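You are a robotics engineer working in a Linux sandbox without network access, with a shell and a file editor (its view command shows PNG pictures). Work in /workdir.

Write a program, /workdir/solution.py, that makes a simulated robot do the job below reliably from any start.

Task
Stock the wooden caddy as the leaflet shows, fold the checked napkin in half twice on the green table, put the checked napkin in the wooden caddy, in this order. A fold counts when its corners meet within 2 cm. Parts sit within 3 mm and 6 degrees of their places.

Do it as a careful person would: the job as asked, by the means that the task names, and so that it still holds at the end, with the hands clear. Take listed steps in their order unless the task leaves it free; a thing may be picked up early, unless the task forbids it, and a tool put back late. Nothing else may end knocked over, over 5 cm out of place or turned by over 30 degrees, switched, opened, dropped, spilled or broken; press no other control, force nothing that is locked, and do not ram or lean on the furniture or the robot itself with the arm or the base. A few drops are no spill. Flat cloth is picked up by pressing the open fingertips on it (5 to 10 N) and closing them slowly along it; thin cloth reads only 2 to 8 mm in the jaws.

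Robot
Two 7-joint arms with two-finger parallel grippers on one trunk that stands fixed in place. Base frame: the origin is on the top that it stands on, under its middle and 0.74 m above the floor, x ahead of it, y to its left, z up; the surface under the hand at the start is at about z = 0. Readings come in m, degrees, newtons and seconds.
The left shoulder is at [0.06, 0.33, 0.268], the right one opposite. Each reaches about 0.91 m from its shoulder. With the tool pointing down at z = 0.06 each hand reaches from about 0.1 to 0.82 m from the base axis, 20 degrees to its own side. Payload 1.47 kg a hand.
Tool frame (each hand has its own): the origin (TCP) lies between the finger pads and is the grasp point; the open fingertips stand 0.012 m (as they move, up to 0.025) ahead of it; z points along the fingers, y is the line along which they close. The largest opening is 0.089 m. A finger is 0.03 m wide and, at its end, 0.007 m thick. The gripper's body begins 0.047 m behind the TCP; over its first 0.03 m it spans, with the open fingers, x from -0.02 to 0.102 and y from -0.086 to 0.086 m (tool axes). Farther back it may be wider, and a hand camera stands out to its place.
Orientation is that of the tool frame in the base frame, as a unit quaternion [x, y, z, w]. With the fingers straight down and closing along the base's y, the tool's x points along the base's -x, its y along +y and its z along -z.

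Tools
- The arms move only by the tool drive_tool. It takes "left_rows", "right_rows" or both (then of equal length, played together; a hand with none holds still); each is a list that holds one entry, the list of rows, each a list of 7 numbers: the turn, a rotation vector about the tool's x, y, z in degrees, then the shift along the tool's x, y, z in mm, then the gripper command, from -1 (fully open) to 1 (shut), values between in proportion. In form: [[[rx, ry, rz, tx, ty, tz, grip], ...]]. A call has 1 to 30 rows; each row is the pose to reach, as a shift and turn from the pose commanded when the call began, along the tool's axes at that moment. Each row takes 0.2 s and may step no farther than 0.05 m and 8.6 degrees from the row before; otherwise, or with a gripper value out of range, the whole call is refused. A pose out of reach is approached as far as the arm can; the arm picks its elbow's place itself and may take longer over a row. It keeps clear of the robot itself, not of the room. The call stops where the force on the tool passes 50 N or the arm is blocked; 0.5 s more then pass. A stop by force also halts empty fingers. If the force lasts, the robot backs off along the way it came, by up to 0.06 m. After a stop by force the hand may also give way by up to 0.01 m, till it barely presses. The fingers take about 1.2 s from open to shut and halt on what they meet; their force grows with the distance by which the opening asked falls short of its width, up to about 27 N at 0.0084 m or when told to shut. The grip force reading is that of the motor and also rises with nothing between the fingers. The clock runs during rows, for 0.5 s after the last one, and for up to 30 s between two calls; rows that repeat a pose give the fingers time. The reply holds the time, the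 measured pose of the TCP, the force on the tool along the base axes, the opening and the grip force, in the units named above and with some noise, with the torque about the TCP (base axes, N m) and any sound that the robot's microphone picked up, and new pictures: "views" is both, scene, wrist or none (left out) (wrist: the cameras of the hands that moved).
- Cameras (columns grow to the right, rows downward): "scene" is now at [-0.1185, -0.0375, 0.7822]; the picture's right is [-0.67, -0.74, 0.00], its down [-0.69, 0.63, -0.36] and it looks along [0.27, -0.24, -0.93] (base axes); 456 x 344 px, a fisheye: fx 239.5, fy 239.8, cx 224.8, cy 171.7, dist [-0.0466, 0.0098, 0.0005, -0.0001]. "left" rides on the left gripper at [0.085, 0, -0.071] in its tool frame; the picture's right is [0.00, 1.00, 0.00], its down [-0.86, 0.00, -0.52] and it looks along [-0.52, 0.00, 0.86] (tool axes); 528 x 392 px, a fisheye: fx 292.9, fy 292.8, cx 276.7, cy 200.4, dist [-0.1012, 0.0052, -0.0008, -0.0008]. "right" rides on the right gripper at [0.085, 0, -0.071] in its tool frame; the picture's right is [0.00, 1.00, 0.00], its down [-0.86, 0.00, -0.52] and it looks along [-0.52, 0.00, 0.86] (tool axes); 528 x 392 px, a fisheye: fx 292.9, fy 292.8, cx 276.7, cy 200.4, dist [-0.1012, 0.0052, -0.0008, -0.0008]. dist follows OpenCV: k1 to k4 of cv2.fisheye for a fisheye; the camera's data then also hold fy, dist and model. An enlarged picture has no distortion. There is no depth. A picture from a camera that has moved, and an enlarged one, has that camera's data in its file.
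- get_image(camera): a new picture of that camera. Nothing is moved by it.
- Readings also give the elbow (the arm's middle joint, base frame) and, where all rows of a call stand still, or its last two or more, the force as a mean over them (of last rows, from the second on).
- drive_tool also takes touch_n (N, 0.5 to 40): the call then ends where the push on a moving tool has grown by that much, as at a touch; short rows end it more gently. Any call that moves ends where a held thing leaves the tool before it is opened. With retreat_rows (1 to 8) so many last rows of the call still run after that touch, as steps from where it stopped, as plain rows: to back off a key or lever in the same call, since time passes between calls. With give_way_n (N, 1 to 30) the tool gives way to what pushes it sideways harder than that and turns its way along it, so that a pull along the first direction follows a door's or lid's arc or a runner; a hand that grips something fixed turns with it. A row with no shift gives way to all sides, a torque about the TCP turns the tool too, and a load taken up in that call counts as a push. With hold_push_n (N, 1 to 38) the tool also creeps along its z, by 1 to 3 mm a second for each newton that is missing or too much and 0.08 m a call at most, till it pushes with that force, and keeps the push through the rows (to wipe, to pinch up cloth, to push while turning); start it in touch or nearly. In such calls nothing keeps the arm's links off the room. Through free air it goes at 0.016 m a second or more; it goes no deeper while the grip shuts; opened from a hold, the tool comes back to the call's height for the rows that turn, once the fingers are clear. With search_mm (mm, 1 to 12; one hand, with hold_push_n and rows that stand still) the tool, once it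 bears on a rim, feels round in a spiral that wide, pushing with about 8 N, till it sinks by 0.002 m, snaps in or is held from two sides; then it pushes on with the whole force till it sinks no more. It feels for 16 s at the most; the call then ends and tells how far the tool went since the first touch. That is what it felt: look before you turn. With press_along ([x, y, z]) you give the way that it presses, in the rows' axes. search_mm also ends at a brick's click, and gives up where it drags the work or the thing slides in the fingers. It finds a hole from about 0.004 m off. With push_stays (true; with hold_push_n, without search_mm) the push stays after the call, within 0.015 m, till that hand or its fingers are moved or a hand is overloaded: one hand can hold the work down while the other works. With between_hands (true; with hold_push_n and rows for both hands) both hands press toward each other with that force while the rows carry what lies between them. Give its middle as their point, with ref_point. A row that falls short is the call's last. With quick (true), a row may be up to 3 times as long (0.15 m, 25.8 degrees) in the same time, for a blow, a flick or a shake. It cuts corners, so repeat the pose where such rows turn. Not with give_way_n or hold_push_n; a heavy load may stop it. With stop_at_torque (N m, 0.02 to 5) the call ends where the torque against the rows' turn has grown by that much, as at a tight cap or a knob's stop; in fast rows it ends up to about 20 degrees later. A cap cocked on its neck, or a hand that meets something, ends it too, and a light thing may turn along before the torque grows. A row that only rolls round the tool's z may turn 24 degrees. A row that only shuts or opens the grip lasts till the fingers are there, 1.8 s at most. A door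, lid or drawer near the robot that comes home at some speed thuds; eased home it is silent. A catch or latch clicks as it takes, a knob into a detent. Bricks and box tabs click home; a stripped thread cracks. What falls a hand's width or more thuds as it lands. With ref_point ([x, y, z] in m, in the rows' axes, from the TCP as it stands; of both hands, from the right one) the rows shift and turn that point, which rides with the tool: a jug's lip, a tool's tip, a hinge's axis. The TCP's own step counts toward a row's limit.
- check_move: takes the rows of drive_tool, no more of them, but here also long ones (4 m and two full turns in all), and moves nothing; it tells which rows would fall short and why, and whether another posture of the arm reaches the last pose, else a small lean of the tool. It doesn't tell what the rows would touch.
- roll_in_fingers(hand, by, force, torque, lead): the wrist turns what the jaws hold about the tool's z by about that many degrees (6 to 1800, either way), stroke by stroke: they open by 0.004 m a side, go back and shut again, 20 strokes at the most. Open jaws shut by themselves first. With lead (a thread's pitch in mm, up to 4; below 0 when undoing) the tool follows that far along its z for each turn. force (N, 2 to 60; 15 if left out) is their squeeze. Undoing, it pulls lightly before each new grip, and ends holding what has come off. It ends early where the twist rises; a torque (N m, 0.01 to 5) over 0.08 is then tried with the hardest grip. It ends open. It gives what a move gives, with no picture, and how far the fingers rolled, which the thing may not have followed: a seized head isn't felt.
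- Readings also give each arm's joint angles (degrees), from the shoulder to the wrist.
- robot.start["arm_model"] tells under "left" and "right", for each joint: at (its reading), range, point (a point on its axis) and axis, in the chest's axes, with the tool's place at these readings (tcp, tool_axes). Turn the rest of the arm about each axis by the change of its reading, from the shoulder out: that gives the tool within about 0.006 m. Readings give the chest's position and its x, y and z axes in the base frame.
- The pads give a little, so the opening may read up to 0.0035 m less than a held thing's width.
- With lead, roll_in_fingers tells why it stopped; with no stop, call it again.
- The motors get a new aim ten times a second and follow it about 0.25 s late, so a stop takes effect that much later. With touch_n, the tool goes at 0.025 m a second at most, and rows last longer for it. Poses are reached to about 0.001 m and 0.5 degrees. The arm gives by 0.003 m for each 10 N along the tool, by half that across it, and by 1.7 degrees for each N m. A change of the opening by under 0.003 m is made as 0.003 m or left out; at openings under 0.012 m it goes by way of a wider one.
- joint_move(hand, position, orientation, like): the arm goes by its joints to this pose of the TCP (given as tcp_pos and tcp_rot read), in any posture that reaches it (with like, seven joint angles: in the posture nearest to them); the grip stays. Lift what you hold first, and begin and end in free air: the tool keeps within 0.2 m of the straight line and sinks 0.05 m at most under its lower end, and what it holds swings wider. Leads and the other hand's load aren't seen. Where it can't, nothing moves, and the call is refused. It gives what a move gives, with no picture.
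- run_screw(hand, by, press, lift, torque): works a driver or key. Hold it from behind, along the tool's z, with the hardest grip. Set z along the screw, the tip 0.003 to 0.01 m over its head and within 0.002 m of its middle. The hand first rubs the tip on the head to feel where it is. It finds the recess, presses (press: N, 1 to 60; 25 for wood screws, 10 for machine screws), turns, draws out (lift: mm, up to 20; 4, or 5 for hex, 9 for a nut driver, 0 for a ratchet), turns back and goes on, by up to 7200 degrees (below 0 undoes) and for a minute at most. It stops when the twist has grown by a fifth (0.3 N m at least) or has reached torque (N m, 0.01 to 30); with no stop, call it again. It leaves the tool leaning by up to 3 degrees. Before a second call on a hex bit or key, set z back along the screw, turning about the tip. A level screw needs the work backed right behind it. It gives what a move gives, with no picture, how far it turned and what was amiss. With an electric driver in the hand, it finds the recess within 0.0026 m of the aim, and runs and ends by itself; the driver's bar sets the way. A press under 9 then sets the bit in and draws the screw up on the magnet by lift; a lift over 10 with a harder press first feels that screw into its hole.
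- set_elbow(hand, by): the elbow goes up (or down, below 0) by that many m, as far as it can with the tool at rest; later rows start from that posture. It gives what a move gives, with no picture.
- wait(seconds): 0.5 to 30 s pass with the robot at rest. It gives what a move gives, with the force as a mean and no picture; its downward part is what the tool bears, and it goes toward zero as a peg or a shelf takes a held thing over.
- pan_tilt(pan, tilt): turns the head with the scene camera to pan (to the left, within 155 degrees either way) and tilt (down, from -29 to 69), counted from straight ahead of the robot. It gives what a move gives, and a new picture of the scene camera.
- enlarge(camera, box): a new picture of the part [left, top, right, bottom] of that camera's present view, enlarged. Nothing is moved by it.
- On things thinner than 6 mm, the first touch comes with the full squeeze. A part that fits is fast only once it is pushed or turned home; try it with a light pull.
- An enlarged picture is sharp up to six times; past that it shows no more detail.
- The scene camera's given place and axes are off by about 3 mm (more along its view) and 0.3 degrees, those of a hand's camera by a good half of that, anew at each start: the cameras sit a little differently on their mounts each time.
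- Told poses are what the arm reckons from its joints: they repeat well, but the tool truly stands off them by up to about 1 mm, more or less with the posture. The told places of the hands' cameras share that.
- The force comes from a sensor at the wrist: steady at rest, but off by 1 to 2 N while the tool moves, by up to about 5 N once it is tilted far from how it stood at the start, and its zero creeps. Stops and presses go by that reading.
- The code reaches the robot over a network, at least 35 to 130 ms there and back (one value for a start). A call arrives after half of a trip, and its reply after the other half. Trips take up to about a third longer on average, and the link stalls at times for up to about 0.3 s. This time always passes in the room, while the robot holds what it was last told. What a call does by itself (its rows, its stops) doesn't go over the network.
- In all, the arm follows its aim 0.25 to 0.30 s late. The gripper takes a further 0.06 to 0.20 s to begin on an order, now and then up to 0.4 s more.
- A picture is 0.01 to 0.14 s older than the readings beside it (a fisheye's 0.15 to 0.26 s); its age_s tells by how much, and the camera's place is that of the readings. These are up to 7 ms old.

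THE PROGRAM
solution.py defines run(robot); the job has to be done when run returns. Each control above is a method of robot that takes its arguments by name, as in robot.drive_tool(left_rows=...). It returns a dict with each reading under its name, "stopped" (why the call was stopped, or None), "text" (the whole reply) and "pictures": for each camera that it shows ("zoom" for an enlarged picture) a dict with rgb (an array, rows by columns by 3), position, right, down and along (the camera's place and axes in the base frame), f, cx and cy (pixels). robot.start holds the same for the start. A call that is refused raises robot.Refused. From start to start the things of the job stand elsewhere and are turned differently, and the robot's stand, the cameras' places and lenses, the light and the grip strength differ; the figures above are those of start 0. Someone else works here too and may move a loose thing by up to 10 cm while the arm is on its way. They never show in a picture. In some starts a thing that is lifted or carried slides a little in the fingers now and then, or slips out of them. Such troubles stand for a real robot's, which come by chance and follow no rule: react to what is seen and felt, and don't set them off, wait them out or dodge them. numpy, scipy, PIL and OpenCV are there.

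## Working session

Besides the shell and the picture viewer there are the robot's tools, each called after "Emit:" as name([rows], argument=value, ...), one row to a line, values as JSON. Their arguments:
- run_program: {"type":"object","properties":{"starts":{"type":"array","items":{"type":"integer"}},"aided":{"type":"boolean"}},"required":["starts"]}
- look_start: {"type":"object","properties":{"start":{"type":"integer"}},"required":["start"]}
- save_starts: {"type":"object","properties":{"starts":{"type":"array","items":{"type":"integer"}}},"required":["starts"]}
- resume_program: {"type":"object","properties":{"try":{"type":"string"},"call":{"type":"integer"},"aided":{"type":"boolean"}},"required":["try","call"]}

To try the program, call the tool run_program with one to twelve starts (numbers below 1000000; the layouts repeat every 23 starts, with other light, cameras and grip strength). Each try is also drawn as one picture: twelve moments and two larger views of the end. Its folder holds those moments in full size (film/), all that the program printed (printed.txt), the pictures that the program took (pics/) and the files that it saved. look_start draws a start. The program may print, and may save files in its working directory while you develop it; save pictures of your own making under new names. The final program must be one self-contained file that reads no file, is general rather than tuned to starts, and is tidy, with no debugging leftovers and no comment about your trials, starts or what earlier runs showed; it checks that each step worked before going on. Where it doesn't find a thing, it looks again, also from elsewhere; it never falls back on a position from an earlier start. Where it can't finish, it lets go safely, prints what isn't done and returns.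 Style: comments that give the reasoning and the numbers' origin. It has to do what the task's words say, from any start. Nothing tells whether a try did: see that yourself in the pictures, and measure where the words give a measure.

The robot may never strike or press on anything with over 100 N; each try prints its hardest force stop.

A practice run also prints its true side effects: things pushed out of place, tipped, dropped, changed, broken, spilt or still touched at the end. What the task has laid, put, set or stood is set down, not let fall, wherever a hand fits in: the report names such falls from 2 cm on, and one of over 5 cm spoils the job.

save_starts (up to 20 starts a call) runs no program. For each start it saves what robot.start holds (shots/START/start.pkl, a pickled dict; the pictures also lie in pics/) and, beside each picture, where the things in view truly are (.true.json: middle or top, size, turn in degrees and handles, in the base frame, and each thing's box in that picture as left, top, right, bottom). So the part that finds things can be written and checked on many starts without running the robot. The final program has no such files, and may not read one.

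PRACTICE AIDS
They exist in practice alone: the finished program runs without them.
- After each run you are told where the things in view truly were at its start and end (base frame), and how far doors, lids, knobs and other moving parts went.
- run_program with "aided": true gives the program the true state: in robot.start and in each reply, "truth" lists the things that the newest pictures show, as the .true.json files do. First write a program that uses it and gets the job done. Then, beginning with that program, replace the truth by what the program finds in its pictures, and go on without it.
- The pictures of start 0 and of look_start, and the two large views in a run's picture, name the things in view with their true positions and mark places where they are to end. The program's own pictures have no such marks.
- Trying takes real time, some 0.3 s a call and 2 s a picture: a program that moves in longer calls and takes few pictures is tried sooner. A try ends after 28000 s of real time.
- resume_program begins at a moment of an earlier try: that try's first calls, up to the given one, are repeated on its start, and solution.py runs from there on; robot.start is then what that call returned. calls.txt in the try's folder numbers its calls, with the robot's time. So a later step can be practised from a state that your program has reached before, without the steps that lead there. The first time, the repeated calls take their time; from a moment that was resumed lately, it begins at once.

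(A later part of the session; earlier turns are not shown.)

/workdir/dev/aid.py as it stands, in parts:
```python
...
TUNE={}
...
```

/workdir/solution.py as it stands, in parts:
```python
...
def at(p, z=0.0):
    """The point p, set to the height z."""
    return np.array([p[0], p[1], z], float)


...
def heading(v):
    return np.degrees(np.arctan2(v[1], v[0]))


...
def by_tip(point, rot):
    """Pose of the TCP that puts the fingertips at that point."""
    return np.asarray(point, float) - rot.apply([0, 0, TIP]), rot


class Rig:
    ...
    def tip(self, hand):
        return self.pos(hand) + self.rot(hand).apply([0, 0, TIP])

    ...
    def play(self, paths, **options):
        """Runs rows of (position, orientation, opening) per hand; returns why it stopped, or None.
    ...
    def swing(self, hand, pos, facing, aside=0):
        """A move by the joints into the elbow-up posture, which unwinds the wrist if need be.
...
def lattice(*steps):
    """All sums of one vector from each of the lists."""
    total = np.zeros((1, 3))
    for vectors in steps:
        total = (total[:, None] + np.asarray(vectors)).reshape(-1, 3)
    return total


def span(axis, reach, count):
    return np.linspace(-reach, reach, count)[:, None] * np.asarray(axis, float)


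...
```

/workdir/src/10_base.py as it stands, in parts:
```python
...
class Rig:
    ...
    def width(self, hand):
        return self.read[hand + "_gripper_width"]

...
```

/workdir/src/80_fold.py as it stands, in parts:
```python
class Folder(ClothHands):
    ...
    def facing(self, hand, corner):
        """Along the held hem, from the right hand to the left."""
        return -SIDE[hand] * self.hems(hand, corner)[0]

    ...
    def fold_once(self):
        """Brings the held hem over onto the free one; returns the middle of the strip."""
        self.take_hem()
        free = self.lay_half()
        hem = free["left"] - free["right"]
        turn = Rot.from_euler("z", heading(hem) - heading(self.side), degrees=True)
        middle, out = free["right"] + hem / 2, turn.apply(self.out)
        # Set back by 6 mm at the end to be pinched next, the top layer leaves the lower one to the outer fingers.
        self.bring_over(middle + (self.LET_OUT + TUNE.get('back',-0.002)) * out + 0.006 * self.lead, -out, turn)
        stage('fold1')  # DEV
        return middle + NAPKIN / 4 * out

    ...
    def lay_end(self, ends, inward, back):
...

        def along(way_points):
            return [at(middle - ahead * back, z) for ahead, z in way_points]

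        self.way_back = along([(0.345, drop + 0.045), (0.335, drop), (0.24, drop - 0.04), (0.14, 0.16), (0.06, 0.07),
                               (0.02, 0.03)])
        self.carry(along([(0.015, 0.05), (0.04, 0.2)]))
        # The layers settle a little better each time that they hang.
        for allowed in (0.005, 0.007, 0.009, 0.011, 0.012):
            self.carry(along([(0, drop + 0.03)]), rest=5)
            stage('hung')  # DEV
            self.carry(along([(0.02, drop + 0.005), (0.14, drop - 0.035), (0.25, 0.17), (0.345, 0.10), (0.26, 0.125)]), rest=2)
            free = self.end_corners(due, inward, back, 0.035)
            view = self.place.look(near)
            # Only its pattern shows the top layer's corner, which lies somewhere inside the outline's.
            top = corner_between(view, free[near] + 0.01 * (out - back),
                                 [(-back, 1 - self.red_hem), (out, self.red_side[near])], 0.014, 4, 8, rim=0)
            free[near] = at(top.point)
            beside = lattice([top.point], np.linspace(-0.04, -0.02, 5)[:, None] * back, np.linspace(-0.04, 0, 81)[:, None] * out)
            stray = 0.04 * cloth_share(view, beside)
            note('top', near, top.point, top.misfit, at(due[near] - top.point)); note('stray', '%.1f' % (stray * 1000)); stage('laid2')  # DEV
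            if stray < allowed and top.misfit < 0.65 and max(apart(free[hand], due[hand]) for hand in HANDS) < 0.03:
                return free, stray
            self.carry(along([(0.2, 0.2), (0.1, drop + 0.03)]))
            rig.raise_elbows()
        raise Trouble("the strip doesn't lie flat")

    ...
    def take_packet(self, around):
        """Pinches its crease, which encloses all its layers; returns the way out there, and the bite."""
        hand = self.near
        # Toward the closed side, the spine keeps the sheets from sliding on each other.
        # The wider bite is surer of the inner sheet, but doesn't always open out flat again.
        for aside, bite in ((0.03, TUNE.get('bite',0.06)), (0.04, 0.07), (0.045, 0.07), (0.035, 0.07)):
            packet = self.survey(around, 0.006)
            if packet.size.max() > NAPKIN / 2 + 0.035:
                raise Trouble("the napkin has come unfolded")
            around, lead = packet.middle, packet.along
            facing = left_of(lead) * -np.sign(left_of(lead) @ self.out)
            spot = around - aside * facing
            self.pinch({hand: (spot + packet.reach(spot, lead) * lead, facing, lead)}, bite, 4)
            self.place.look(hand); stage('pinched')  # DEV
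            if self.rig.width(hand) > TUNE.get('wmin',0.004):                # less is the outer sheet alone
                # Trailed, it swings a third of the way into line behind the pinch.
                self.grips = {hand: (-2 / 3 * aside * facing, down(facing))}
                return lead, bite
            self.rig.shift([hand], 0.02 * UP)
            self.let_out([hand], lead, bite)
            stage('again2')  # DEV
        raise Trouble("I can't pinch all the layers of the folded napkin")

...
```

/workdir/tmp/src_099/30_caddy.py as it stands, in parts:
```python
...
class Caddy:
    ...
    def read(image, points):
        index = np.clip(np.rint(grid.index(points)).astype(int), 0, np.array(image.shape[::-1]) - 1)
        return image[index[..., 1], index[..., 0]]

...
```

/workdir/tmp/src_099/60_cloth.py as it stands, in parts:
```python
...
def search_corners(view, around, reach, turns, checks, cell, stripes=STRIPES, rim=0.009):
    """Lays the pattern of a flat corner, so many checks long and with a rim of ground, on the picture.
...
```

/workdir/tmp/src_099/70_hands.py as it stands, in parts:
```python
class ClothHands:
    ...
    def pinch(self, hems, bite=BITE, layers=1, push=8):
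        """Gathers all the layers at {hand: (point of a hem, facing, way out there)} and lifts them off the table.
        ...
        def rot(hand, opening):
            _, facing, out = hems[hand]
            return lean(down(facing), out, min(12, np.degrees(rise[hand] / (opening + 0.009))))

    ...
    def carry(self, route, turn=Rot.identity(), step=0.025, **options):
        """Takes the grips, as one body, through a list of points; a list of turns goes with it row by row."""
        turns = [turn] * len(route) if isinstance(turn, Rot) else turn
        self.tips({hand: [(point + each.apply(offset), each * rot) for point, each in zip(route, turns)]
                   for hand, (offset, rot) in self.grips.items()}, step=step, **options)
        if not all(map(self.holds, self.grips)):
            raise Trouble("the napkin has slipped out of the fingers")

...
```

```bash
cd /workdir && cat src/70_hands.py src/90_run.py src/00_head.py; cat build.sh
```

```text
class ClothHands:
    """The ways in which the hands take hold of cloth, carry it and let it go."""

    BITE = 0.04            # cloth gathered in a pinch; much less springs out from between the pads
    PLEAT_LOSS = 0.008     # of the bite, what doesn't come to lie beyond the fingertips when it is let out
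    NARROW = 0.013         # the fingers make smaller openings only by way of wider ones
    ONE_LAYER = 0.0028     # a pleat of one layer reads 1.6 to 2.5 mm in the jaws, an empty grip 0

    def __init__(self, place):
        self.place, self.rig = place, place.rig
        self.grips = {}                                     # hand: (fingertips from the carried point, orientation)

    def tips(self, routes, **options):
        """Takes the fingertips through lists of (point, orientation)."""
        stopped = self.rig.move({hand: [by_tip(*pose) for pose in route] for hand, route in routes.items()}, **options)
        if stopped or any(np.linalg.norm(self.rig.tip(hand) - route[-1][0]) > 0.015 for hand, route in routes.items()):
            raise Trouble(stopped or "a hand doesn't reach its place")

    def look_at(self, hand, spot, facing, height=0.07):
        """A view from nearly straight above the spot, with the fingers out of the way."""
        self.tips({hand: [(at(spot, height) + 0.01 * facing, down(facing))]}, rest=2, opening=0.08)
        return self.place.look(hand)

    def holds(self, hand):
        return 0.0009 < self.rig.width(hand) < 0.02

    def pinch(self, hems, bite=BITE, layers=1, push=8):
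        """Gathers all the layers at {hand: (point of a hem, facing, way out there)} and lifts them off the table.

        The outer finger starts on the bare table and sweeps the cloth against the inner one, which
        stands higher by the cloth's thickness. If either bears no load, a layer slips under it;
        so the hand leans till the push acts midway between them. Hands close in the given order."""
        rig, wide = self.rig, bite + 0.006
        rise = dict.fromkeys(hems, 0.0009 + 0.0004 * layers)

        def rot(hand, opening):
            _, facing, out = hems[hand]
            return lean(down(facing), out, min(12, np.degrees(rise[hand] / (opening + 0.009))))

        self.tips({hand: [(at(point + (wide / 2 - bite) * out, z), rot(hand, wide)) for z in (0.06, 0.025, 0.009)]
                   for hand, (point, _, out) in hems.items()}, opening=wide, rest=2)
        free = {hand: (rig.force(hand), rig.torque(hand)) for hand in hems}
        log = {hand: [] for hand in hems}  # DEV
        for count in (8, 4, 4, 4, 4, 4):
            rig.play({hand: [(*by_tip(rig.tip(hand), rot(hand, wide)), wide)] * count for hand in hems}, hold_push_n=push)
            even = True
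            for hand, (_, _, out) in hems.items():
                force, torque = rig.force(hand) - free[hand][0], rig.torque(hand) - free[hand][1]
                outward = -(torque @ left_of(out) + TIP * force @ out) / max(force[2], 4)
                log[hand] += [outward, 0]  # DEV
                if abs(outward) > 0.2 * wide:
                    rise[hand] -= 0.03 * outward            # 1 mm of rise shifts the push by about 30 mm
                    even = False
            if even:
                break
        paths, waiting = {}, 0
        for hand, (_, _, out) in hems.items():
            tip, give = rig.tip(hand), rig.rot(hand) * rot(hand, wide).inv()
            rows = [(*by_tip(tip - (wide - opening) / 2 * out, give * rot(hand, opening)), opening)
                    for opening in np.linspace(wide, self.NARROW, int(wide / 0.0045))]
            paths[hand] = rows[:1] * waiting + rows[1:] + [(*rows[-1][:2], 0)] * 2
            waiting = len(paths[hand]) + 1
        rig.play(paths, hold_push_n=push)
        self.tips({hand: [(at(rig.tip(hand), 0.01), down(facing))] for hand, (_, facing, _) in hems.items()})
        for hand in hems: note('pinch', hand, rig.width(hand), log[hand], rise[hand])  # DEV

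    def rub(self, hand, spot, facing, by):
        """Drags the cloth by that much under the fingertips, which press with 3 N."""
        rig = self.rig
        self.tips({hand: [(at(spot, z), down(facing)) for z in (0.05, 0.02, 0.008)]}, opening=self.NARROW)
        rig.stay(hand, 7, hold_push_n=3)
        rig.shift([hand], by, step=0.008, hold_push_n=3)
        rig.shift([hand], 0.05 * UP)

    def carry(self, route, turn=Rot.identity(), step=0.025, **options):
        """Takes the grips, as one body, through a list of points; a list of turns goes with it row by row."""
        turns = [turn] * len(route) if isinstance(turn, Rot) else turn
        self.tips({hand: [(point + each.apply(offset), each * rot) for point, each in zip(route, turns)]
                   for hand, (offset, rot) in self.grips.items()}, step=step, **options)
        if not all(map(self.holds, self.grips)):
            raise Trouble("the napkin has slipped out of the fingers")

    def let_out(self, hands, lead, bite=BITE):
        """Opens with the inner fingers standing still, which lets the pleats out the way they came."""
        rig, wide = self.rig, bite + 0.01
        rig.play({hand: [(rig.pos(hand) + opening / 2 * lead, rig.rot(hand), opening)
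                         for opening in [*np.linspace(self.NARROW, wide, 5), wide, wide]] for hand in hands})
        self.grips = {hand: grip for hand, grip in self.grips.items() if hand not in hands}
        self.rig.shift(hands, 0.06 * UP)


def run(robot):
    place, worker = Workplace(robot), None
    todo = [f"stocking the {kind.name}" for kind in LEAFLET] + ["folding the napkin", "putting the napkin in the caddy"]
    try:
        place.unfold_arms()
        place.find_caddy()
        worker = Stocker(place)
        worker.calibrate()
        for number, kind in enumerate(LEAFLET):
            worker.stock(kind, number)
            todo.pop(0)
        worker = Folder(place)
        packet = worker.fold()
        todo.pop(0)
        worker.stow(packet)
        print("Done: the caddy is stocked, and the napkin lies in it, folded twice.")
    except Trouble as trouble:
        print(f"I have to stop: {trouble}. Not done: {', '.join(todo)}.")
        if worker:
            with suppress(Trouble):
                worker.put_down()
"""Stocks the caddy, folds the napkin in half twice and lays it in the caddy's tray.

Everything is found in pictures, by laying its known shape on them: the caddy by its row of holes,
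each bottle by its outline and colour, the napkin's corners by their pattern of checks.

The napkin starts in a heap. Two hands take the ends of one hem and let it hang flat. A fold is made by
trailing the lower half onto the table, measuring its corners, and bringing the held ones onto them.

Lengths are in metres, angles in degrees, forces in newtons; points are in the base frame.
"""
#!/bin/bash
cd /workdir; cat src/*.py | grep -v '# DEV$' > solution.py; python3 -c "import solution"; grep -n "note(\|stage(\|TUNE\|T('" solution.py; awk 'length>125{print "long",NR,length}' solution.py; wc solution.py
```

```bash
cd /workdir && python3 - <<'E'
import re
p='src/80_fold.py'
s=open(p).read()
s=s.replace("middle + (self.LET_OUT + TUNE.get('back',-0.002)) * out + 0.006 * self.lead","middle + self.LET_OUT * out + 0.005 * self.lead")
s=s.replace("Set back by 6 mm at the end","Set back by 5 mm at the end")
s=s.replace("""        # The wider bite is surer of the inner sheet, but doesn't always open out flat again.
        for aside, bite in ((0.03, TUNE.get('bite',0.06)), (0.04, 0.07), (0.045, 0.07), (0.035, 0.07)):""","""        # A wider bite holds more surely, but doesn't always open out flat again.
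        for aside, bite in ((0.03, 0.052), (0.04, 0.06), (0.045, 0.07), (0.035, 0.07)):""")
s=s.replace("""            if self.rig.width(hand) > TUNE.get('wmin',0.004):                # less is the outer sheet alone""","""            if self.rig.width(hand) > self.ONE_LAYER:""")
s=s.replace("for allowed in (0.005, 0.007, 0.009, 0.011, 0.012):","for allowed in (0.006, 0.008, 0.01, 0.012, 0.014):")
s=s.replace("top.misfit < 0.65 and max","top.misfit < 0.55 and max")
open(p,'w').write(s)
E
./build.sh; cat tmp/st.py; python3 tmp/st.py 114 122
```

```text
long 1107 132
long 1203 128
long 1269 127
long 1276 129
 1446  9294 76875 solution.py
import glob,re,sys,pickle
for f in sorted(glob.glob('runs/*/printed.txt')):
    n=int(f.split('/')[1][:3])
    if not int(sys.argv[1])<=n<=int(sys.argv[2]): continue
    s=open(f).read()
    if 'fold1@' not in s: continue
    s=s[s.index('fold1@'):]
    tok=re.findall(r'fold1@\d+ \S+ \S+|lw[\d.]+|rw[\d.]+|over [\d.]+|pinched2 \S+ \S+|stray [\d.]+|AFRESH \S+ \S+ \S+|fold2@\d+|M\d+',s)
    print(f.split('/')[1][:3]+'_'+f.split('start')[1].split('/')[0],' '.join(re.sub(r'fold1@\d+','F1',re.sub(r'fold2@\d+','F2',t)).replace('stray ','s').replace('over ','o').replace('pinched2 ','p') for t in tok)[:330])
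114_128 F1 -6,3 -8,5 lw3.9 rw4.4 o0.00 p0,-1,5 -6,1,0 s9.7 s7.6 s6.9 F2 M10 rw8.7 M9 M8
114_129 F1 -7,3 -6,6 lw4.0 rw4.0 o0.00 p1,-2,4 -6,5,0 s12.2 s9.2 s7.6 F2 M10 rw14.5 M11 M16
114_130 F1 -6,2 -7,4 lw4.8 rw4.3 o0.00 p0,-1,5 -7,3,0 s12.0 s8.1 s7.8 F2 M9 rw13.9 M10 M8
114_131 F1 -6,2 -6,8 lw4.0 rw4.0 o0.00 p0,-1,3 -7,4,0 s12.7 s10.8 s9.1 s9.7 F2 M12 rw11.2 M12 M15
114_132 F1 -4,1 -7,-3 lw4.1 rw5.2 o0.00 p1,-1,2 -7,-1,0 s10.9 s8.9 s7.8 F2 M10 rw14.4 M10 M10
114_133 F1 -5,1 -7,6 lw4.8 rw4.8 o0.00 p-1,-4,3 -8,5,0 s10.6 s6.9 F2 M9 rw9.3 M8 M10
114_134 F1 -5,-2 -8,6 lw4.0 rw2.4 o0.00 p-0,11,13 -8,4,0 lw5.6 rw2.8 o0.00 p-1,11,15 -7,0,0 lw6.4 rw2.4 o0.00 p1,11,13 -6,1,0 AFRESH I can't pinch lw4.4 rw2.8 o0.00 p-1,9,12 -6,1,0 lw5.6 rw3.6 o0.00 p0,3,6 -6,0,0 s16.8 s11.7 s11.0 s10.9 F2 M12 rw13.6 M11 M9
114_135 F1 -5,4 -7,4 lw4.6 rw4.6 o0.00 p1,-4,2 -7,6,0 s9.5 s7.1 s6.1 F2 M7 rw14.4 M7 M9
114_136 F1 -5,4 -6,4 lw4.0 rw3.6 o0.00 p1,4,8 -7,1,0 s9.1 s8.5 s9.0 F2 M10 rw13.2 M10 M9
114_137 F1 -6,4 -7,7 lw4.0 rw4.0 o0.00 p0,-3,4 -7,6,0 s11.8 s7.5 s6.1 F2 M7 rw15.2 M6 M6
114_138 F1 -4,0 -7,6 lw4.1 rw4.9 o0.00 p1,-3,3 -8,4,0 s12.9 s10.2 s9.6 s9.2 F2 M11 rw13.5 M12 M9
114_139 F1 -6,-1 -8,7 lw4.1 rw12.5 o0.20 p-11,-1,26 -9,8,0 lw4.1 rw2.9 o0.00 p-1,12,15 -8,4,0 s12.2 s8.9 s6.4 F2 M15 rw11.3 M17 M16
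120_140 F1 -6,4 -8,6 lw3.6 rw4.4 o0.00 p1,-4,2 -8,5,0 s11.6 s10.2 s10.3 s9.5 F2 M14 rw6.1 M13 M11
120_141 F1 -5,4 -7,6 lw4.1 rw4.4 o0.00 p1,-4,5 -8,3,0 s13.9 s10.6 s9.7 s9.0 F2 M9 rw6.1 M10 M7
120_142 F1 -5,2 -7,0 lw4.0 rw4.3 o0.00 p1,-1,4 -6,1,0 s13.2 s11.1 s11.3 s11.2 s11.1 F2 M13 rw5.3 M14 M10
120_143 F1 -4,2 -8,7 lw4.8 rw4.8 o0.00 p1,-2,3 -8,1,0 s12.8 s12.5 s10.6 s9.3 F2 M12 rw4.8 M12 M6
120_144 F1 -6,-1 -7,4 lw4.8 rw4.4 o0.00 p1,-1,5 -6,2,0 s10.8 s8.9 s7.5 F2 M12 rw4.8 M14 M9
120_145 F1 -6,3 -8,6 lw4.3 rw4.3 o0.00 p1,-1,3 -7,1,0 s14.4 s11.6 s10.2 s9.5 F2 M12 rw5.9 M12 M7
120_146 F1 -6,1 -6,6 lw4.3 rw4.3 o0.00 p0,-1,4 -8,6,0 s11.3 s9.6 s9.0 F2 M10 rw5.2 M10 M7
120_147 F1 -8,4 -8,7 lw3.9 rw4.7 o0.00 p1,-1,4 -8,4,0 s10.9 s6.2 F2 M7 rw3.5 M8 M8 rw3.5 M17 M16 rw13.7 M15 M21
120_148 F1 -6,-4 -8,5 lw4.2 rw4.6 o0.00 p0,-3,4 -8,2,0 s10.4 s8.6 s7.9 F2 M9 rw4.9 M9 M6
120_149 F1 -4,4 -8,7 lw4.0 rw4.3 o0.00 p1,-1,5 -7,3,0 s16.2 s13.0 s10.7 s10.8 F2 M12 rw4.9 M13 M9
120_150 F1 -5,4 -6,4 lw3.6 rw5.3 o0.00 p1,-2,3 -6,5,0 s13.7 s10.8 s6.7 F2 M12 rw4.8 M9 M12
120_151 F1 -6,1 -7,6 lw3.8 rw4.6 o0.00 p0,-4,2 -7,1,0 s14.9 s9.7 s9.7 s9.8 F2 M10 rw5.3 M10 M8
122_152 F1 -6,5 -8,8 lw4.1 rw4.9 o0.00 p1,0,4 -6,4,0 s8.4 s7.6 s7.8 F2 M9 rw4.9 M10 M6
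122_153 F1 -6,4 -7,6 lw4.4 rw4.8 o0.00 p0,-1,4 -8,6,0 s14.0 s9.0 s7.5 F2 M10 rw4.8 M10 M7
122_154 F1 -5,4 -7,6 lw4.7 rw4.4 o0.00 p1,-1,5 -6,8,0 s12.0 s6.6 F2 M9 rw5.2 M9 M7
122_155 F1 -5,5 -6,5 lw4.3 rw5.6 o0.00 p1,-1,4 -7,7,0 s16.1 s12.5 s10.2 s8.8 F2 M11 rw6.0 M10 M8
122_156 F1 -2,1 -6,5 lw4.0 rw5.3 o0.00 p1,0,3 -6,1,0 s14.6 s12.1 s11.6 s11.3 s10.5 F2 M15 rw6.0 M15 M9
122_157 F1 -5,4 -6,5 lw4.0 rw4.4 o0.00 p1,-2,5 -4,6,0 s13.4 s9.2 s8.4 F2 M10 rw6.4 M11 M6
122_158 F1 -6,1 -6,5 lw3.4 rw5.3 o0.00 p1,-2,3 -6,6,0 s11.2 s9.3 s9.2 s8.7 F2 M11 rw5.3 M11 M8
122_159 F1 -4,2 -7,7 lw3.5 rw4.7 o0.00 p1,-1,3 -7,3,0 s12.1 s10.8 s10.6 s9.8 F2 M11 rw5.5 M11 M6
122_160 F1 -6,3 -6,6 lw3.8 rw4.5 o0.00 p1,-2,2 -4,5,0 s12.2 s8.8 s9.6 s9.7 F2 M11 rw6.1 M11 M6
122_161 F1 -5,5 -8,3 lw4.0 rw4.8 o0.00 p1,-2,4 -8,1,0 s10.9 s9.5 s7.4 F2 M9 rw6.4 M10 M7
122_162 F1 -5,5 -7,-1 lw4.4 rw4.7 o0.00 p1,-2,2 -6,-1,0 s10.1 s6.9 F2 M8 rw6.0 M8 M5
122_163 F1 -8,4 -7,10 lw4.0 rw12.4 o0.48 p-14,-3,30 -6,8,0 lw4.4 rw12.8 o0.00 p-11,-1,21 -7,8,1 lw11.2 rw11.6 o0.00 p-6,-2,15 -7,8,1 AFRESH I can't pinch lw4.0 rw12.0 o0.00 p-5,-2,15 -7,7,1 lw11.2 rw11.6 o1.00 p-26,-7,33 -7,8,1 lw4.0 rw3.6 o0.00 p0,6,4 -7,7,0 s13.1 s11.3 s11.0 s12.0 s10.1 F2 M15 rw5.2 M16 M10
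```

```bash
cd /workdir && cat src/10_base.py src/20_view.py
```

```text
from contextlib import suppress
from itertools import chain

import cv2
import numpy as np
from scipy.optimize import least_squares
from scipy.spatial.transform import Rotation as Rot

# ---------------------------------------------------------------------------
# The robot (figures from its data sheet unless said otherwise)
# ---------------------------------------------------------------------------
HANDS = ("left", "right")
SIDE = {"left": 1, "right": -1}
SHOULDER = {"left": np.array([0.06, 0.33, 0.0]), "right": np.array([0.06, -0.33, 0.0])}
MAST = np.zeros(3)     # it carries the head
UP = np.array([0.0, 0.0, 1.0])
FULL_OPEN = 0.089
TIP = 0.025            # nearly shut fingertips stand this far ahead of the TCP
ROW_TURN = 7.5         # degrees a row, under the limit of 8.6


class Trouble(Exception):
    """A step can't be finished; the text says what is wrong."""


def unit(v):
    v = np.asarray(v, float)
    return v / np.linalg.norm(v, axis=-1, keepdims=True)


def at(p, z=0.0):
    """The point p, set to the height z."""
    return np.array([p[0], p[1], z], float)


def way(degrees):
    """Level unit vector with that heading."""
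    return np.array([np.cos(np.radians(degrees)), np.sin(np.radians(degrees)), 0.0])


def heading(v):
    return np.degrees(np.arctan2(v[1], v[0]))


def wrap(degrees):
    return (degrees + 180) % 360 - 180


def left_of(v):
    return np.cross(UP, v)


def apart(p, q):
    """Level distance."""
    return float(np.hypot(p[0] - q[0], p[1] - q[1]))


def down(facing):
    """Fingers straight down; the hand's camera stands behind them and looks along `facing`."""
    return Rot.from_euler("z", heading(facing), degrees=True) * Rot.from_euler("y", 180, degrees=True)


def lean(rot, toward, degrees):
    """That orientation with the hand's body leaning toward a level direction."""
    return Rot.from_rotvec(left_of(unit(toward)) * np.radians(degrees)) * rot


def by_tip(point, rot):
    """Pose of the TCP that puts the fingertips at that point."""
    return np.asarray(point, float) - rot.apply([0, 0, TIP]), rot


class Rig:
    """Moves the arms through poses given in the base frame and keeps the newest readings."""

    def __init__(self, robot):
        self.robot = robot
        self.read = dict(robot.start)
        self.opening = {hand: FULL_OPEN for hand in HANDS}     # as last commanded

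    def call(self, tool, **arguments):
        try:
            reply = getattr(self.robot, tool)(**arguments)
        except self.robot.Refused as refusal:
            raise Trouble(f"the robot refuses a {tool}: {refusal}")
        self.read.update(reply)
        return reply

    def pos(self, hand):
        return np.array(self.read[hand + "_tcp_pos"])

    def rot(self, hand):
        return Rot.from_quat(self.read[hand + "_tcp_rot"])

    def tip(self, hand):
        return self.pos(hand) + self.rot(hand).apply([0, 0, TIP])

    def facing(self, hand):
        return unit(at(self.rot(hand).apply([-1, 0, 0])))

    def width(self, hand):
        return self.read[hand + "_gripper_width"]

    def force(self, hand):
        return np.array(self.read[hand + "_force"])

    def torque(self, hand):
        return np.array(self.read[hand + "_wrist_torque"])

    def play(self, paths, **options):
        """Runs rows of (position, orientation, opening) per hand; returns why it stopped, or None.

        Rows count from the commanded pose. Taking the measured pose for it makes
        each call take out the following error that the one before left."""
        count = max(map(len, paths.values()))
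        base = {hand: (self.pos(hand), self.rot(hand)) for hand in paths}
        for first in range(0, count, 30):
            if any(np.linalg.norm(self.pos(hand) - base[hand][0]) > 0.01 for hand in paths):
                return "a hand doesn't reach its place"     # a row out of reach has ended the call before
            rows = {}
            for hand, path in paths.items():
                part = (path + path[-1:] * (count - len(path)))[first:first + 30]
                origin, back = base[hand][0], base[hand][1].inv()
                rows[hand + "_rows"] = [[np.r_[(back * rot).as_rotvec(degrees=True), 1000 * back.apply(pos - origin),
                                               1 - 2 * opening / FULL_OPEN].tolist() for pos, rot, opening in part]]
                base[hand], self.opening[hand] = part[-1][:2], part[-1][2]
            stopped = self.call("drive_tool", views="none", **rows, **options)["stopped"]
            if stopped:
                return stopped
        return None

    def move(self, routes, step=0.04, opening=None, rest=0, **options):
        """Takes the hands in step along straight lines through their lists of (position, orientation)."""
        paths = {hand: [] for hand in routes}
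        now = {hand: (self.pos(hand), self.rot(hand)) for hand in routes}
        for goals in zip(*routes.values()):
            legs = {hand: (pos - now[hand][0], (now[hand][1].inv() * rot).as_rotvec())
                    for hand, (pos, rot) in zip(routes, goals)}
            count = max(int(max(np.linalg.norm(shift) / step, np.degrees(np.linalg.norm(turn)) / ROW_TURN)) + 1
                        for shift, turn in legs.values())
            for hand, (shift, turn) in legs.items():
                paths[hand] += [(now[hand][0] + shift * part, now[hand][1] * Rot.from_rotvec(turn * part),
                                 self.opening[hand] if opening is None else opening)
                                for part in np.arange(1, count + 1) / count]
            now = dict(zip(routes, goals))
        return self.play({hand: path + path[-1:] * rest for hand, path in paths.items()}, **options)

    def go(self, hand, pos, rot=None, **options):
        return self.move({hand: [(pos, self.rot(hand) if rot is None else rot)]}, **options)

    def shift(self, hands, by, **options):
        return self.move({hand: [(self.pos(hand) + by, self.rot(hand))] for hand in hands}, **options)

    def stay(self, hand, rows=1, opening=None, **options):
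        opening = self.opening[hand] if opening is None else opening
        return self.play({hand: [(self.pos(hand), self.rot(hand), opening)] * rows}, **options)

    @staticmethod
    def wrist_angle(hand, pos, facing):
        """The last joint's angle with the tool down and the elbow straight above the arm's line."""
        return wrap(SIDE[hand] * (heading(facing) - heading(pos - SHOULDER[hand]) - 180))

    def swing(self, hand, pos, facing, aside=0):
        """A move by the joints into the elbow-up posture, which unwinds the wrist if need be.

        Straight moves let the elbow drift, at last into a joint's end. `aside` turns it outward, in degrees."""
        like = [aside - SIDE[hand] * heading(pos - SHOULDER[hand]), 10, -aside, 110, 0, 60,
                self.wrist_angle(hand, pos, facing)]
        return self.call("joint_move", hand=hand, position=pos.tolist(), like=[float(a) for a in like],
                         orientation=down(facing).as_quat().tolist())["stopped"]

    def raise_elbows(self):
        """Undoes that drift with the tools at rest, as when they hold cloth."""
        for hand in HANDS:
            self.call("set_elbow", hand=hand, by=0.1)


# ---------------------------------------------------------------------------
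# Pictures
# ---------------------------------------------------------------------------
class View:
    """A picture with its camera's place and lens."""

    def __init__(self, picture):
        self.lens = picture
        self.eye = np.array(picture["position"], float)
        self.axes = np.array([picture[key] for key in ("right", "down", "along")], float)
        # Tone = (log red/green, log blue/green, log brightness). Light and colour cast only
        # add to it, so tones are told as differences from the green table's.
        self.rgb = cv2.GaussianBlur(np.asarray(picture["rgb"], np.float32), (0, 0), 0.7)
        log = np.log(self.rgb + 4)
        self.tone = np.dstack([log[..., 0] - log[..., 1], log[..., 2] - log[..., 1], log.max(2)])
        # The table is the greenest of the dull surfaces and fills over a tenth of any picture.
        tones = cv2.resize(self.tone, None, fx=1 / 6, fy=1 / 6, interpolation=cv2.INTER_AREA).reshape(-1, 3)
        dull = tones[(np.abs(tones[:, :2]).max(1) < 0.3) & (tones[:, 2] > np.log(25))]
        if len(dull):
            self.tone -= np.median(dull[np.argsort(dull[:, 0] + 0.3 * dull[:, 1])[:len(tones) // 8]], 0)

    def pixels(self, points, mount=None):
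        """Where points show; mount is a trial error of the camera (shift, turn) in its own axes."""
        seen = (np.asarray(points) - self.eye) @ self.axes.T
        if mount is not None:
            seen = Rot.from_rotvec(mount[3:]).inv().apply(seen - mount[:3])
        x, y, z = np.moveaxis(seen, -1, 0)
        lens = self.lens
        if lens.get("model") == "fisheye":
            radius = np.hypot(x, y) + 1e-9
            angle = np.arctan2(radius, z)
            scale = angle * np.polyval([*lens["dist"][::-1], 1], angle ** 2) / radius
        else:
            scale = 1 / np.maximum(z, 1e-6)
        return np.stack([lens["cx"] + lens["f"] * x * scale, lens["cy"] + lens.get("fy", lens["f"]) * y * scale], -1)

    def remount(self, mount):
        self.eye = self.eye + mount[:3] @ self.axes
        self.axes = Rot.from_rotvec(mount[3:]).inv().as_matrix() @ self.axes
        return self

    def sample(self, points, image=None):
        """The tones (or that image's values) at those points, NaN outside the picture."""
        image = self.tone if image is None else image
        uv = self.pixels(points).astype(np.float32)
        flat = uv.reshape(-1, 2)
        padded = np.pad(flat, ((0, -len(flat) % 1024), (0, 0))).reshape(-1, 1024, 2)   # remap wants a short side
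        values = cv2.remap(image, padded, None, cv2.INTER_LINEAR, borderValue=(np.nan,) * 4)
        return values.reshape(-1, *image.shape[2:])[:len(flat)].reshape(*uv.shape[:-1], *image.shape[2:])


class Grid:
    """Square cells on a level plane; columns run along `axis`, rows to its left."""

    def __init__(self, middle, half, cell, axis=(1.0, 0.0, 0.0)):
        self.cell, self.u = cell, np.array(axis, float)
        self.v = left_of(self.u)
        columns, rows = (np.broadcast_to(half, 2) / cell).astype(int)
        self.origin = np.asarray(middle) - cell * (columns * self.u + rows * self.v)
        self.points = self.point(np.stack(np.meshgrid(np.arange(2 * columns + 1), np.arange(2 * rows + 1)), -1))

    def point(self, index):
        """Base-frame point of (column, row)."""
        return self.origin + self.cell * np.asarray(index) @ np.array([self.u, self.v])

    def index(self, point):
        return (np.asarray(point) - self.origin) @ np.array([self.u, self.v]).T / self.cell


def across(view, points, tangents):
    """Unit normals of an outline as the camera sees it: square to the line of sight and the outline."""
    return unit(np.cross(tangents, points - view.eye))


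def edge_profiles(view, points, normals, reach, contrast):
    """How strong an edge lies at each offset along the normals; `contrast` rates a step in tone.

    The step is taken over 3 pixels, about the blur of these cameras."""
    half = 1.5 * np.linalg.norm(points.mean(0) - view.eye) / view.lens["f"]
    offsets = np.arange(-reach, reach + 1e-9, half / 4)
    line = points[:, None] + offsets[:, None] * normals[:, None]
    inner, outer = (view.sample(line + side * half * normals[:, None]) for side in (-1, 1))
    return offsets, np.nan_to_num(contrast(outer - inner))


def best_shift(outlines, shifts):
    """Of the trial shifts, the one that lays the outlines (profiles, normals) on the most edges; and its score."""
    scores = np.mean([np.mean([np.interp(shifts @ normal, offsets, row, 0, 0) for normal, row in zip(normals, rows)], 0)
                      for (offsets, rows), normals in outlines], 0)
    return shifts[np.argmax(scores)], scores.max()


def lattice(*steps):
    """All sums of one vector from each of the lists."""
    total = np.zeros((1, 3))
    for vectors in steps:
        total = (total[:, None] + np.asarray(vectors)).reshape(-1, 3)
    return total


def span(axis, reach, count):
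    return np.linspace(-reach, reach, count)[:, None] * np.asarray(axis, float)


def level_shifts(reach, count):
    return lattice(span([1, 0, 0], reach, count), span([0, 1, 0], reach, count))
```

```bash
cd /workdir && awk 'length>120{print NR": "$0}' solution.py
```

```text
866:     rough = search_corners(view, point, reach, heading(first) + np.arange(-turn, turn + 1, 4), checks, 0.0015, **options)[0]
868:     return search_corners(view, rough.point, 0.003, heading(rough.first) + np.arange(-3, 4), checks, 0.0006, **options)[0]
942:             rig.play({hand: [(*by_tip(rig.tip(hand), rot(hand, wide)), wide)] * count for hand in hems}, hold_push_n=push)
1074:             self.rig.swing(hand, at(corner.point + 0.1 * ahead, 0.17), self.facing(hand, corner), 30 * (hand == self.near))
1107:         behind = lattice([self.rig.tip(hand) - self.INSET * along + 0.022 * inward], span(along, 0.003, 3), span(inward, 0.012, 25))
1111:         """Drawing out raises a ridge toward the corner, which can snag on the fingers; spreading the side smooths it."""
1203:         self.carry([at(point - short * ahead, z) for short, z in ((0.07, 0.09), (0.025, 0.045), (0, 0.03))], turn, 0.02, rest=1)
1239:             self.pinch({hand: (ends[hand] + inset * inward[hand], inward[hand], back) for hand, inset in insets.items()},
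1269:             self.carry(along([(0.02, drop + 0.005), (0.14, drop - 0.035), (0.25, 0.17), (0.345, 0.10), (0.26, 0.125)]), rest=2)
1276:             beside = lattice([top.point], np.linspace(-0.04, -0.02, 5)[:, None] * back, np.linspace(-0.04, 0, 81)[:, None] * out)
1414:         self.carry([at(end - short * into, z) for short, z in ((0.235, 0.075), (0.145, 0.075), (0.06, 0.05), (0, 0.02))],
```

```bash
cd /workdir && python3 - <<'E'
def rep(p,a,b):
    s=open(p).read()
    assert s.count(a)==1,(p,a,s.count(a))
    open(p,'w').write(s.replace(a,b))
rep('src/70_hands.py',"""            rig.play({hand: [(*by_tip(rig.tip(hand), rot(hand, wide)), wide)] * count for hand in hems}, hold_push_n=push)""",
"""            rig.play({hand: [(*by_tip(rig.tip(hand), rot(hand, wide)), wide)] * count for hand in hems},
                     hold_push_n=push)""")
p='src/80_fold.py'
rep(p,"""            self.rig.swing(hand, at(corner.point + 0.1 * ahead, 0.17), self.facing(hand, corner), 30 * (hand == self.near))""",
"""            self.rig.swing(hand, at(corner.point + 0.1 * ahead, 0.17), self.facing(hand, corner),
                           30 * (hand == self.near))""")
rep(p,"""        behind = lattice([self.rig.tip(hand) - self.INSET * along + 0.022 * inward], span(along, 0.003, 3), span(inward, 0.012, 25))""",
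"""        behind = lattice([self.rig.tip(hand) - self.INSET * along + 0.022 * inward],
                         span(along, 0.003, 3), span(inward, 0.012, 25))""")
rep(p,'''"""Drawing out raises a ridge toward the corner, which can snag on the fingers; spreading the side smooths it."""''',
'''"""Drawing out raises a ridge toward the corner, which can snag; spreading the side hem smooths it."""''')
rep(p,"""        self.carry([at(point - short * ahead, z) for short, z in ((0.07, 0.09), (0.025, 0.045), (0, 0.03))], turn, 0.02, rest=1)""",
"""        self.carry([at(point - short * ahead, z) for short, z in ((0.07, 0.09), (0.025, 0.045), (0, 0.03))],
                   turn, 0.02, rest=1)""")
rep(p,"""            self.pinch({hand: (ends[hand] + inset * inward[hand], inward[hand], back) for hand, inset in insets.items()},
                       layers=2)""",
"""            self.pinch({hand: (ends[hand] + inset * inward[hand], inward[hand], back)
                        for hand, inset in insets.items()}, layers=2)""")
rep(p,"""            self.carry(along([(0.02, drop + 0.005), (0.14, drop - 0.035), (0.25, 0.17), (0.345, 0.10), (0.26, 0.125)]), rest=2)""",
"""            self.carry(along([(0.02, drop + 0.005), (0.14, drop - 0.035), (0.25, 0.17), (0.345, 0.10), (0.26, 0.125)]),
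                       rest=2)""")
rep(p,"""            beside = lattice([top.point], np.linspace(-0.04, -0.02, 5)[:, None] * back, np.linspace(-0.04, 0, 81)[:, None] * out)""",
"""            beside = lattice([top.point - 0.03 * back - 0.02 * out], span(back, 0.01, 5), span(out, 0.02, 81))""")
rep(p,"""        self.carry([at(end - short * into, z) for short, z in ((0.235, 0.075), (0.145, 0.075), (0.06, 0.05), (0, 0.02))],
                   turn, 0.02, rest=2)""",
"""        over_wall = (0.235, 0.075), (0.145, 0.075), (0.06, 0.05), (0, 0.02)
        self.carry([at(end - short * into, z) for short, z in over_wall], turn, 0.02, rest=2)""")
rep('src/60_cloth.py',"""    rough = search_corners(view, point, reach, heading(first) + np.arange(-turn, turn + 1, 4), checks, 0.0015, **options)[0]""",
"""    turns = heading(first) + np.arange(-turn, turn + 1, 4)
    rough = search_corners(view, point, reach, turns, checks, 0.0015, **options)[0]""")
rep('src/60_cloth.py',"""    return search_corners(view, rough.point, 0.003, heading(rough.first) + np.arange(-3, 4), checks, 0.0006, **options)[0]""",
"""    turns = heading(rough.first) + np.arange(-3, 4)
    return search_corners(view, rough.point, 0.003, turns, checks, 0.0006, **options)[0]""")
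E
./build.sh; awk 'length>120{print NR": "$0}' solution.py; python3 -m pyflakes solution.py 2>&1 | head; cp -r src tmp/src_123; cp solution.py tmp/solution_123.py
```

```text
 1453  9303 77006 solution.py
python3.13: No module named pyflakes
```

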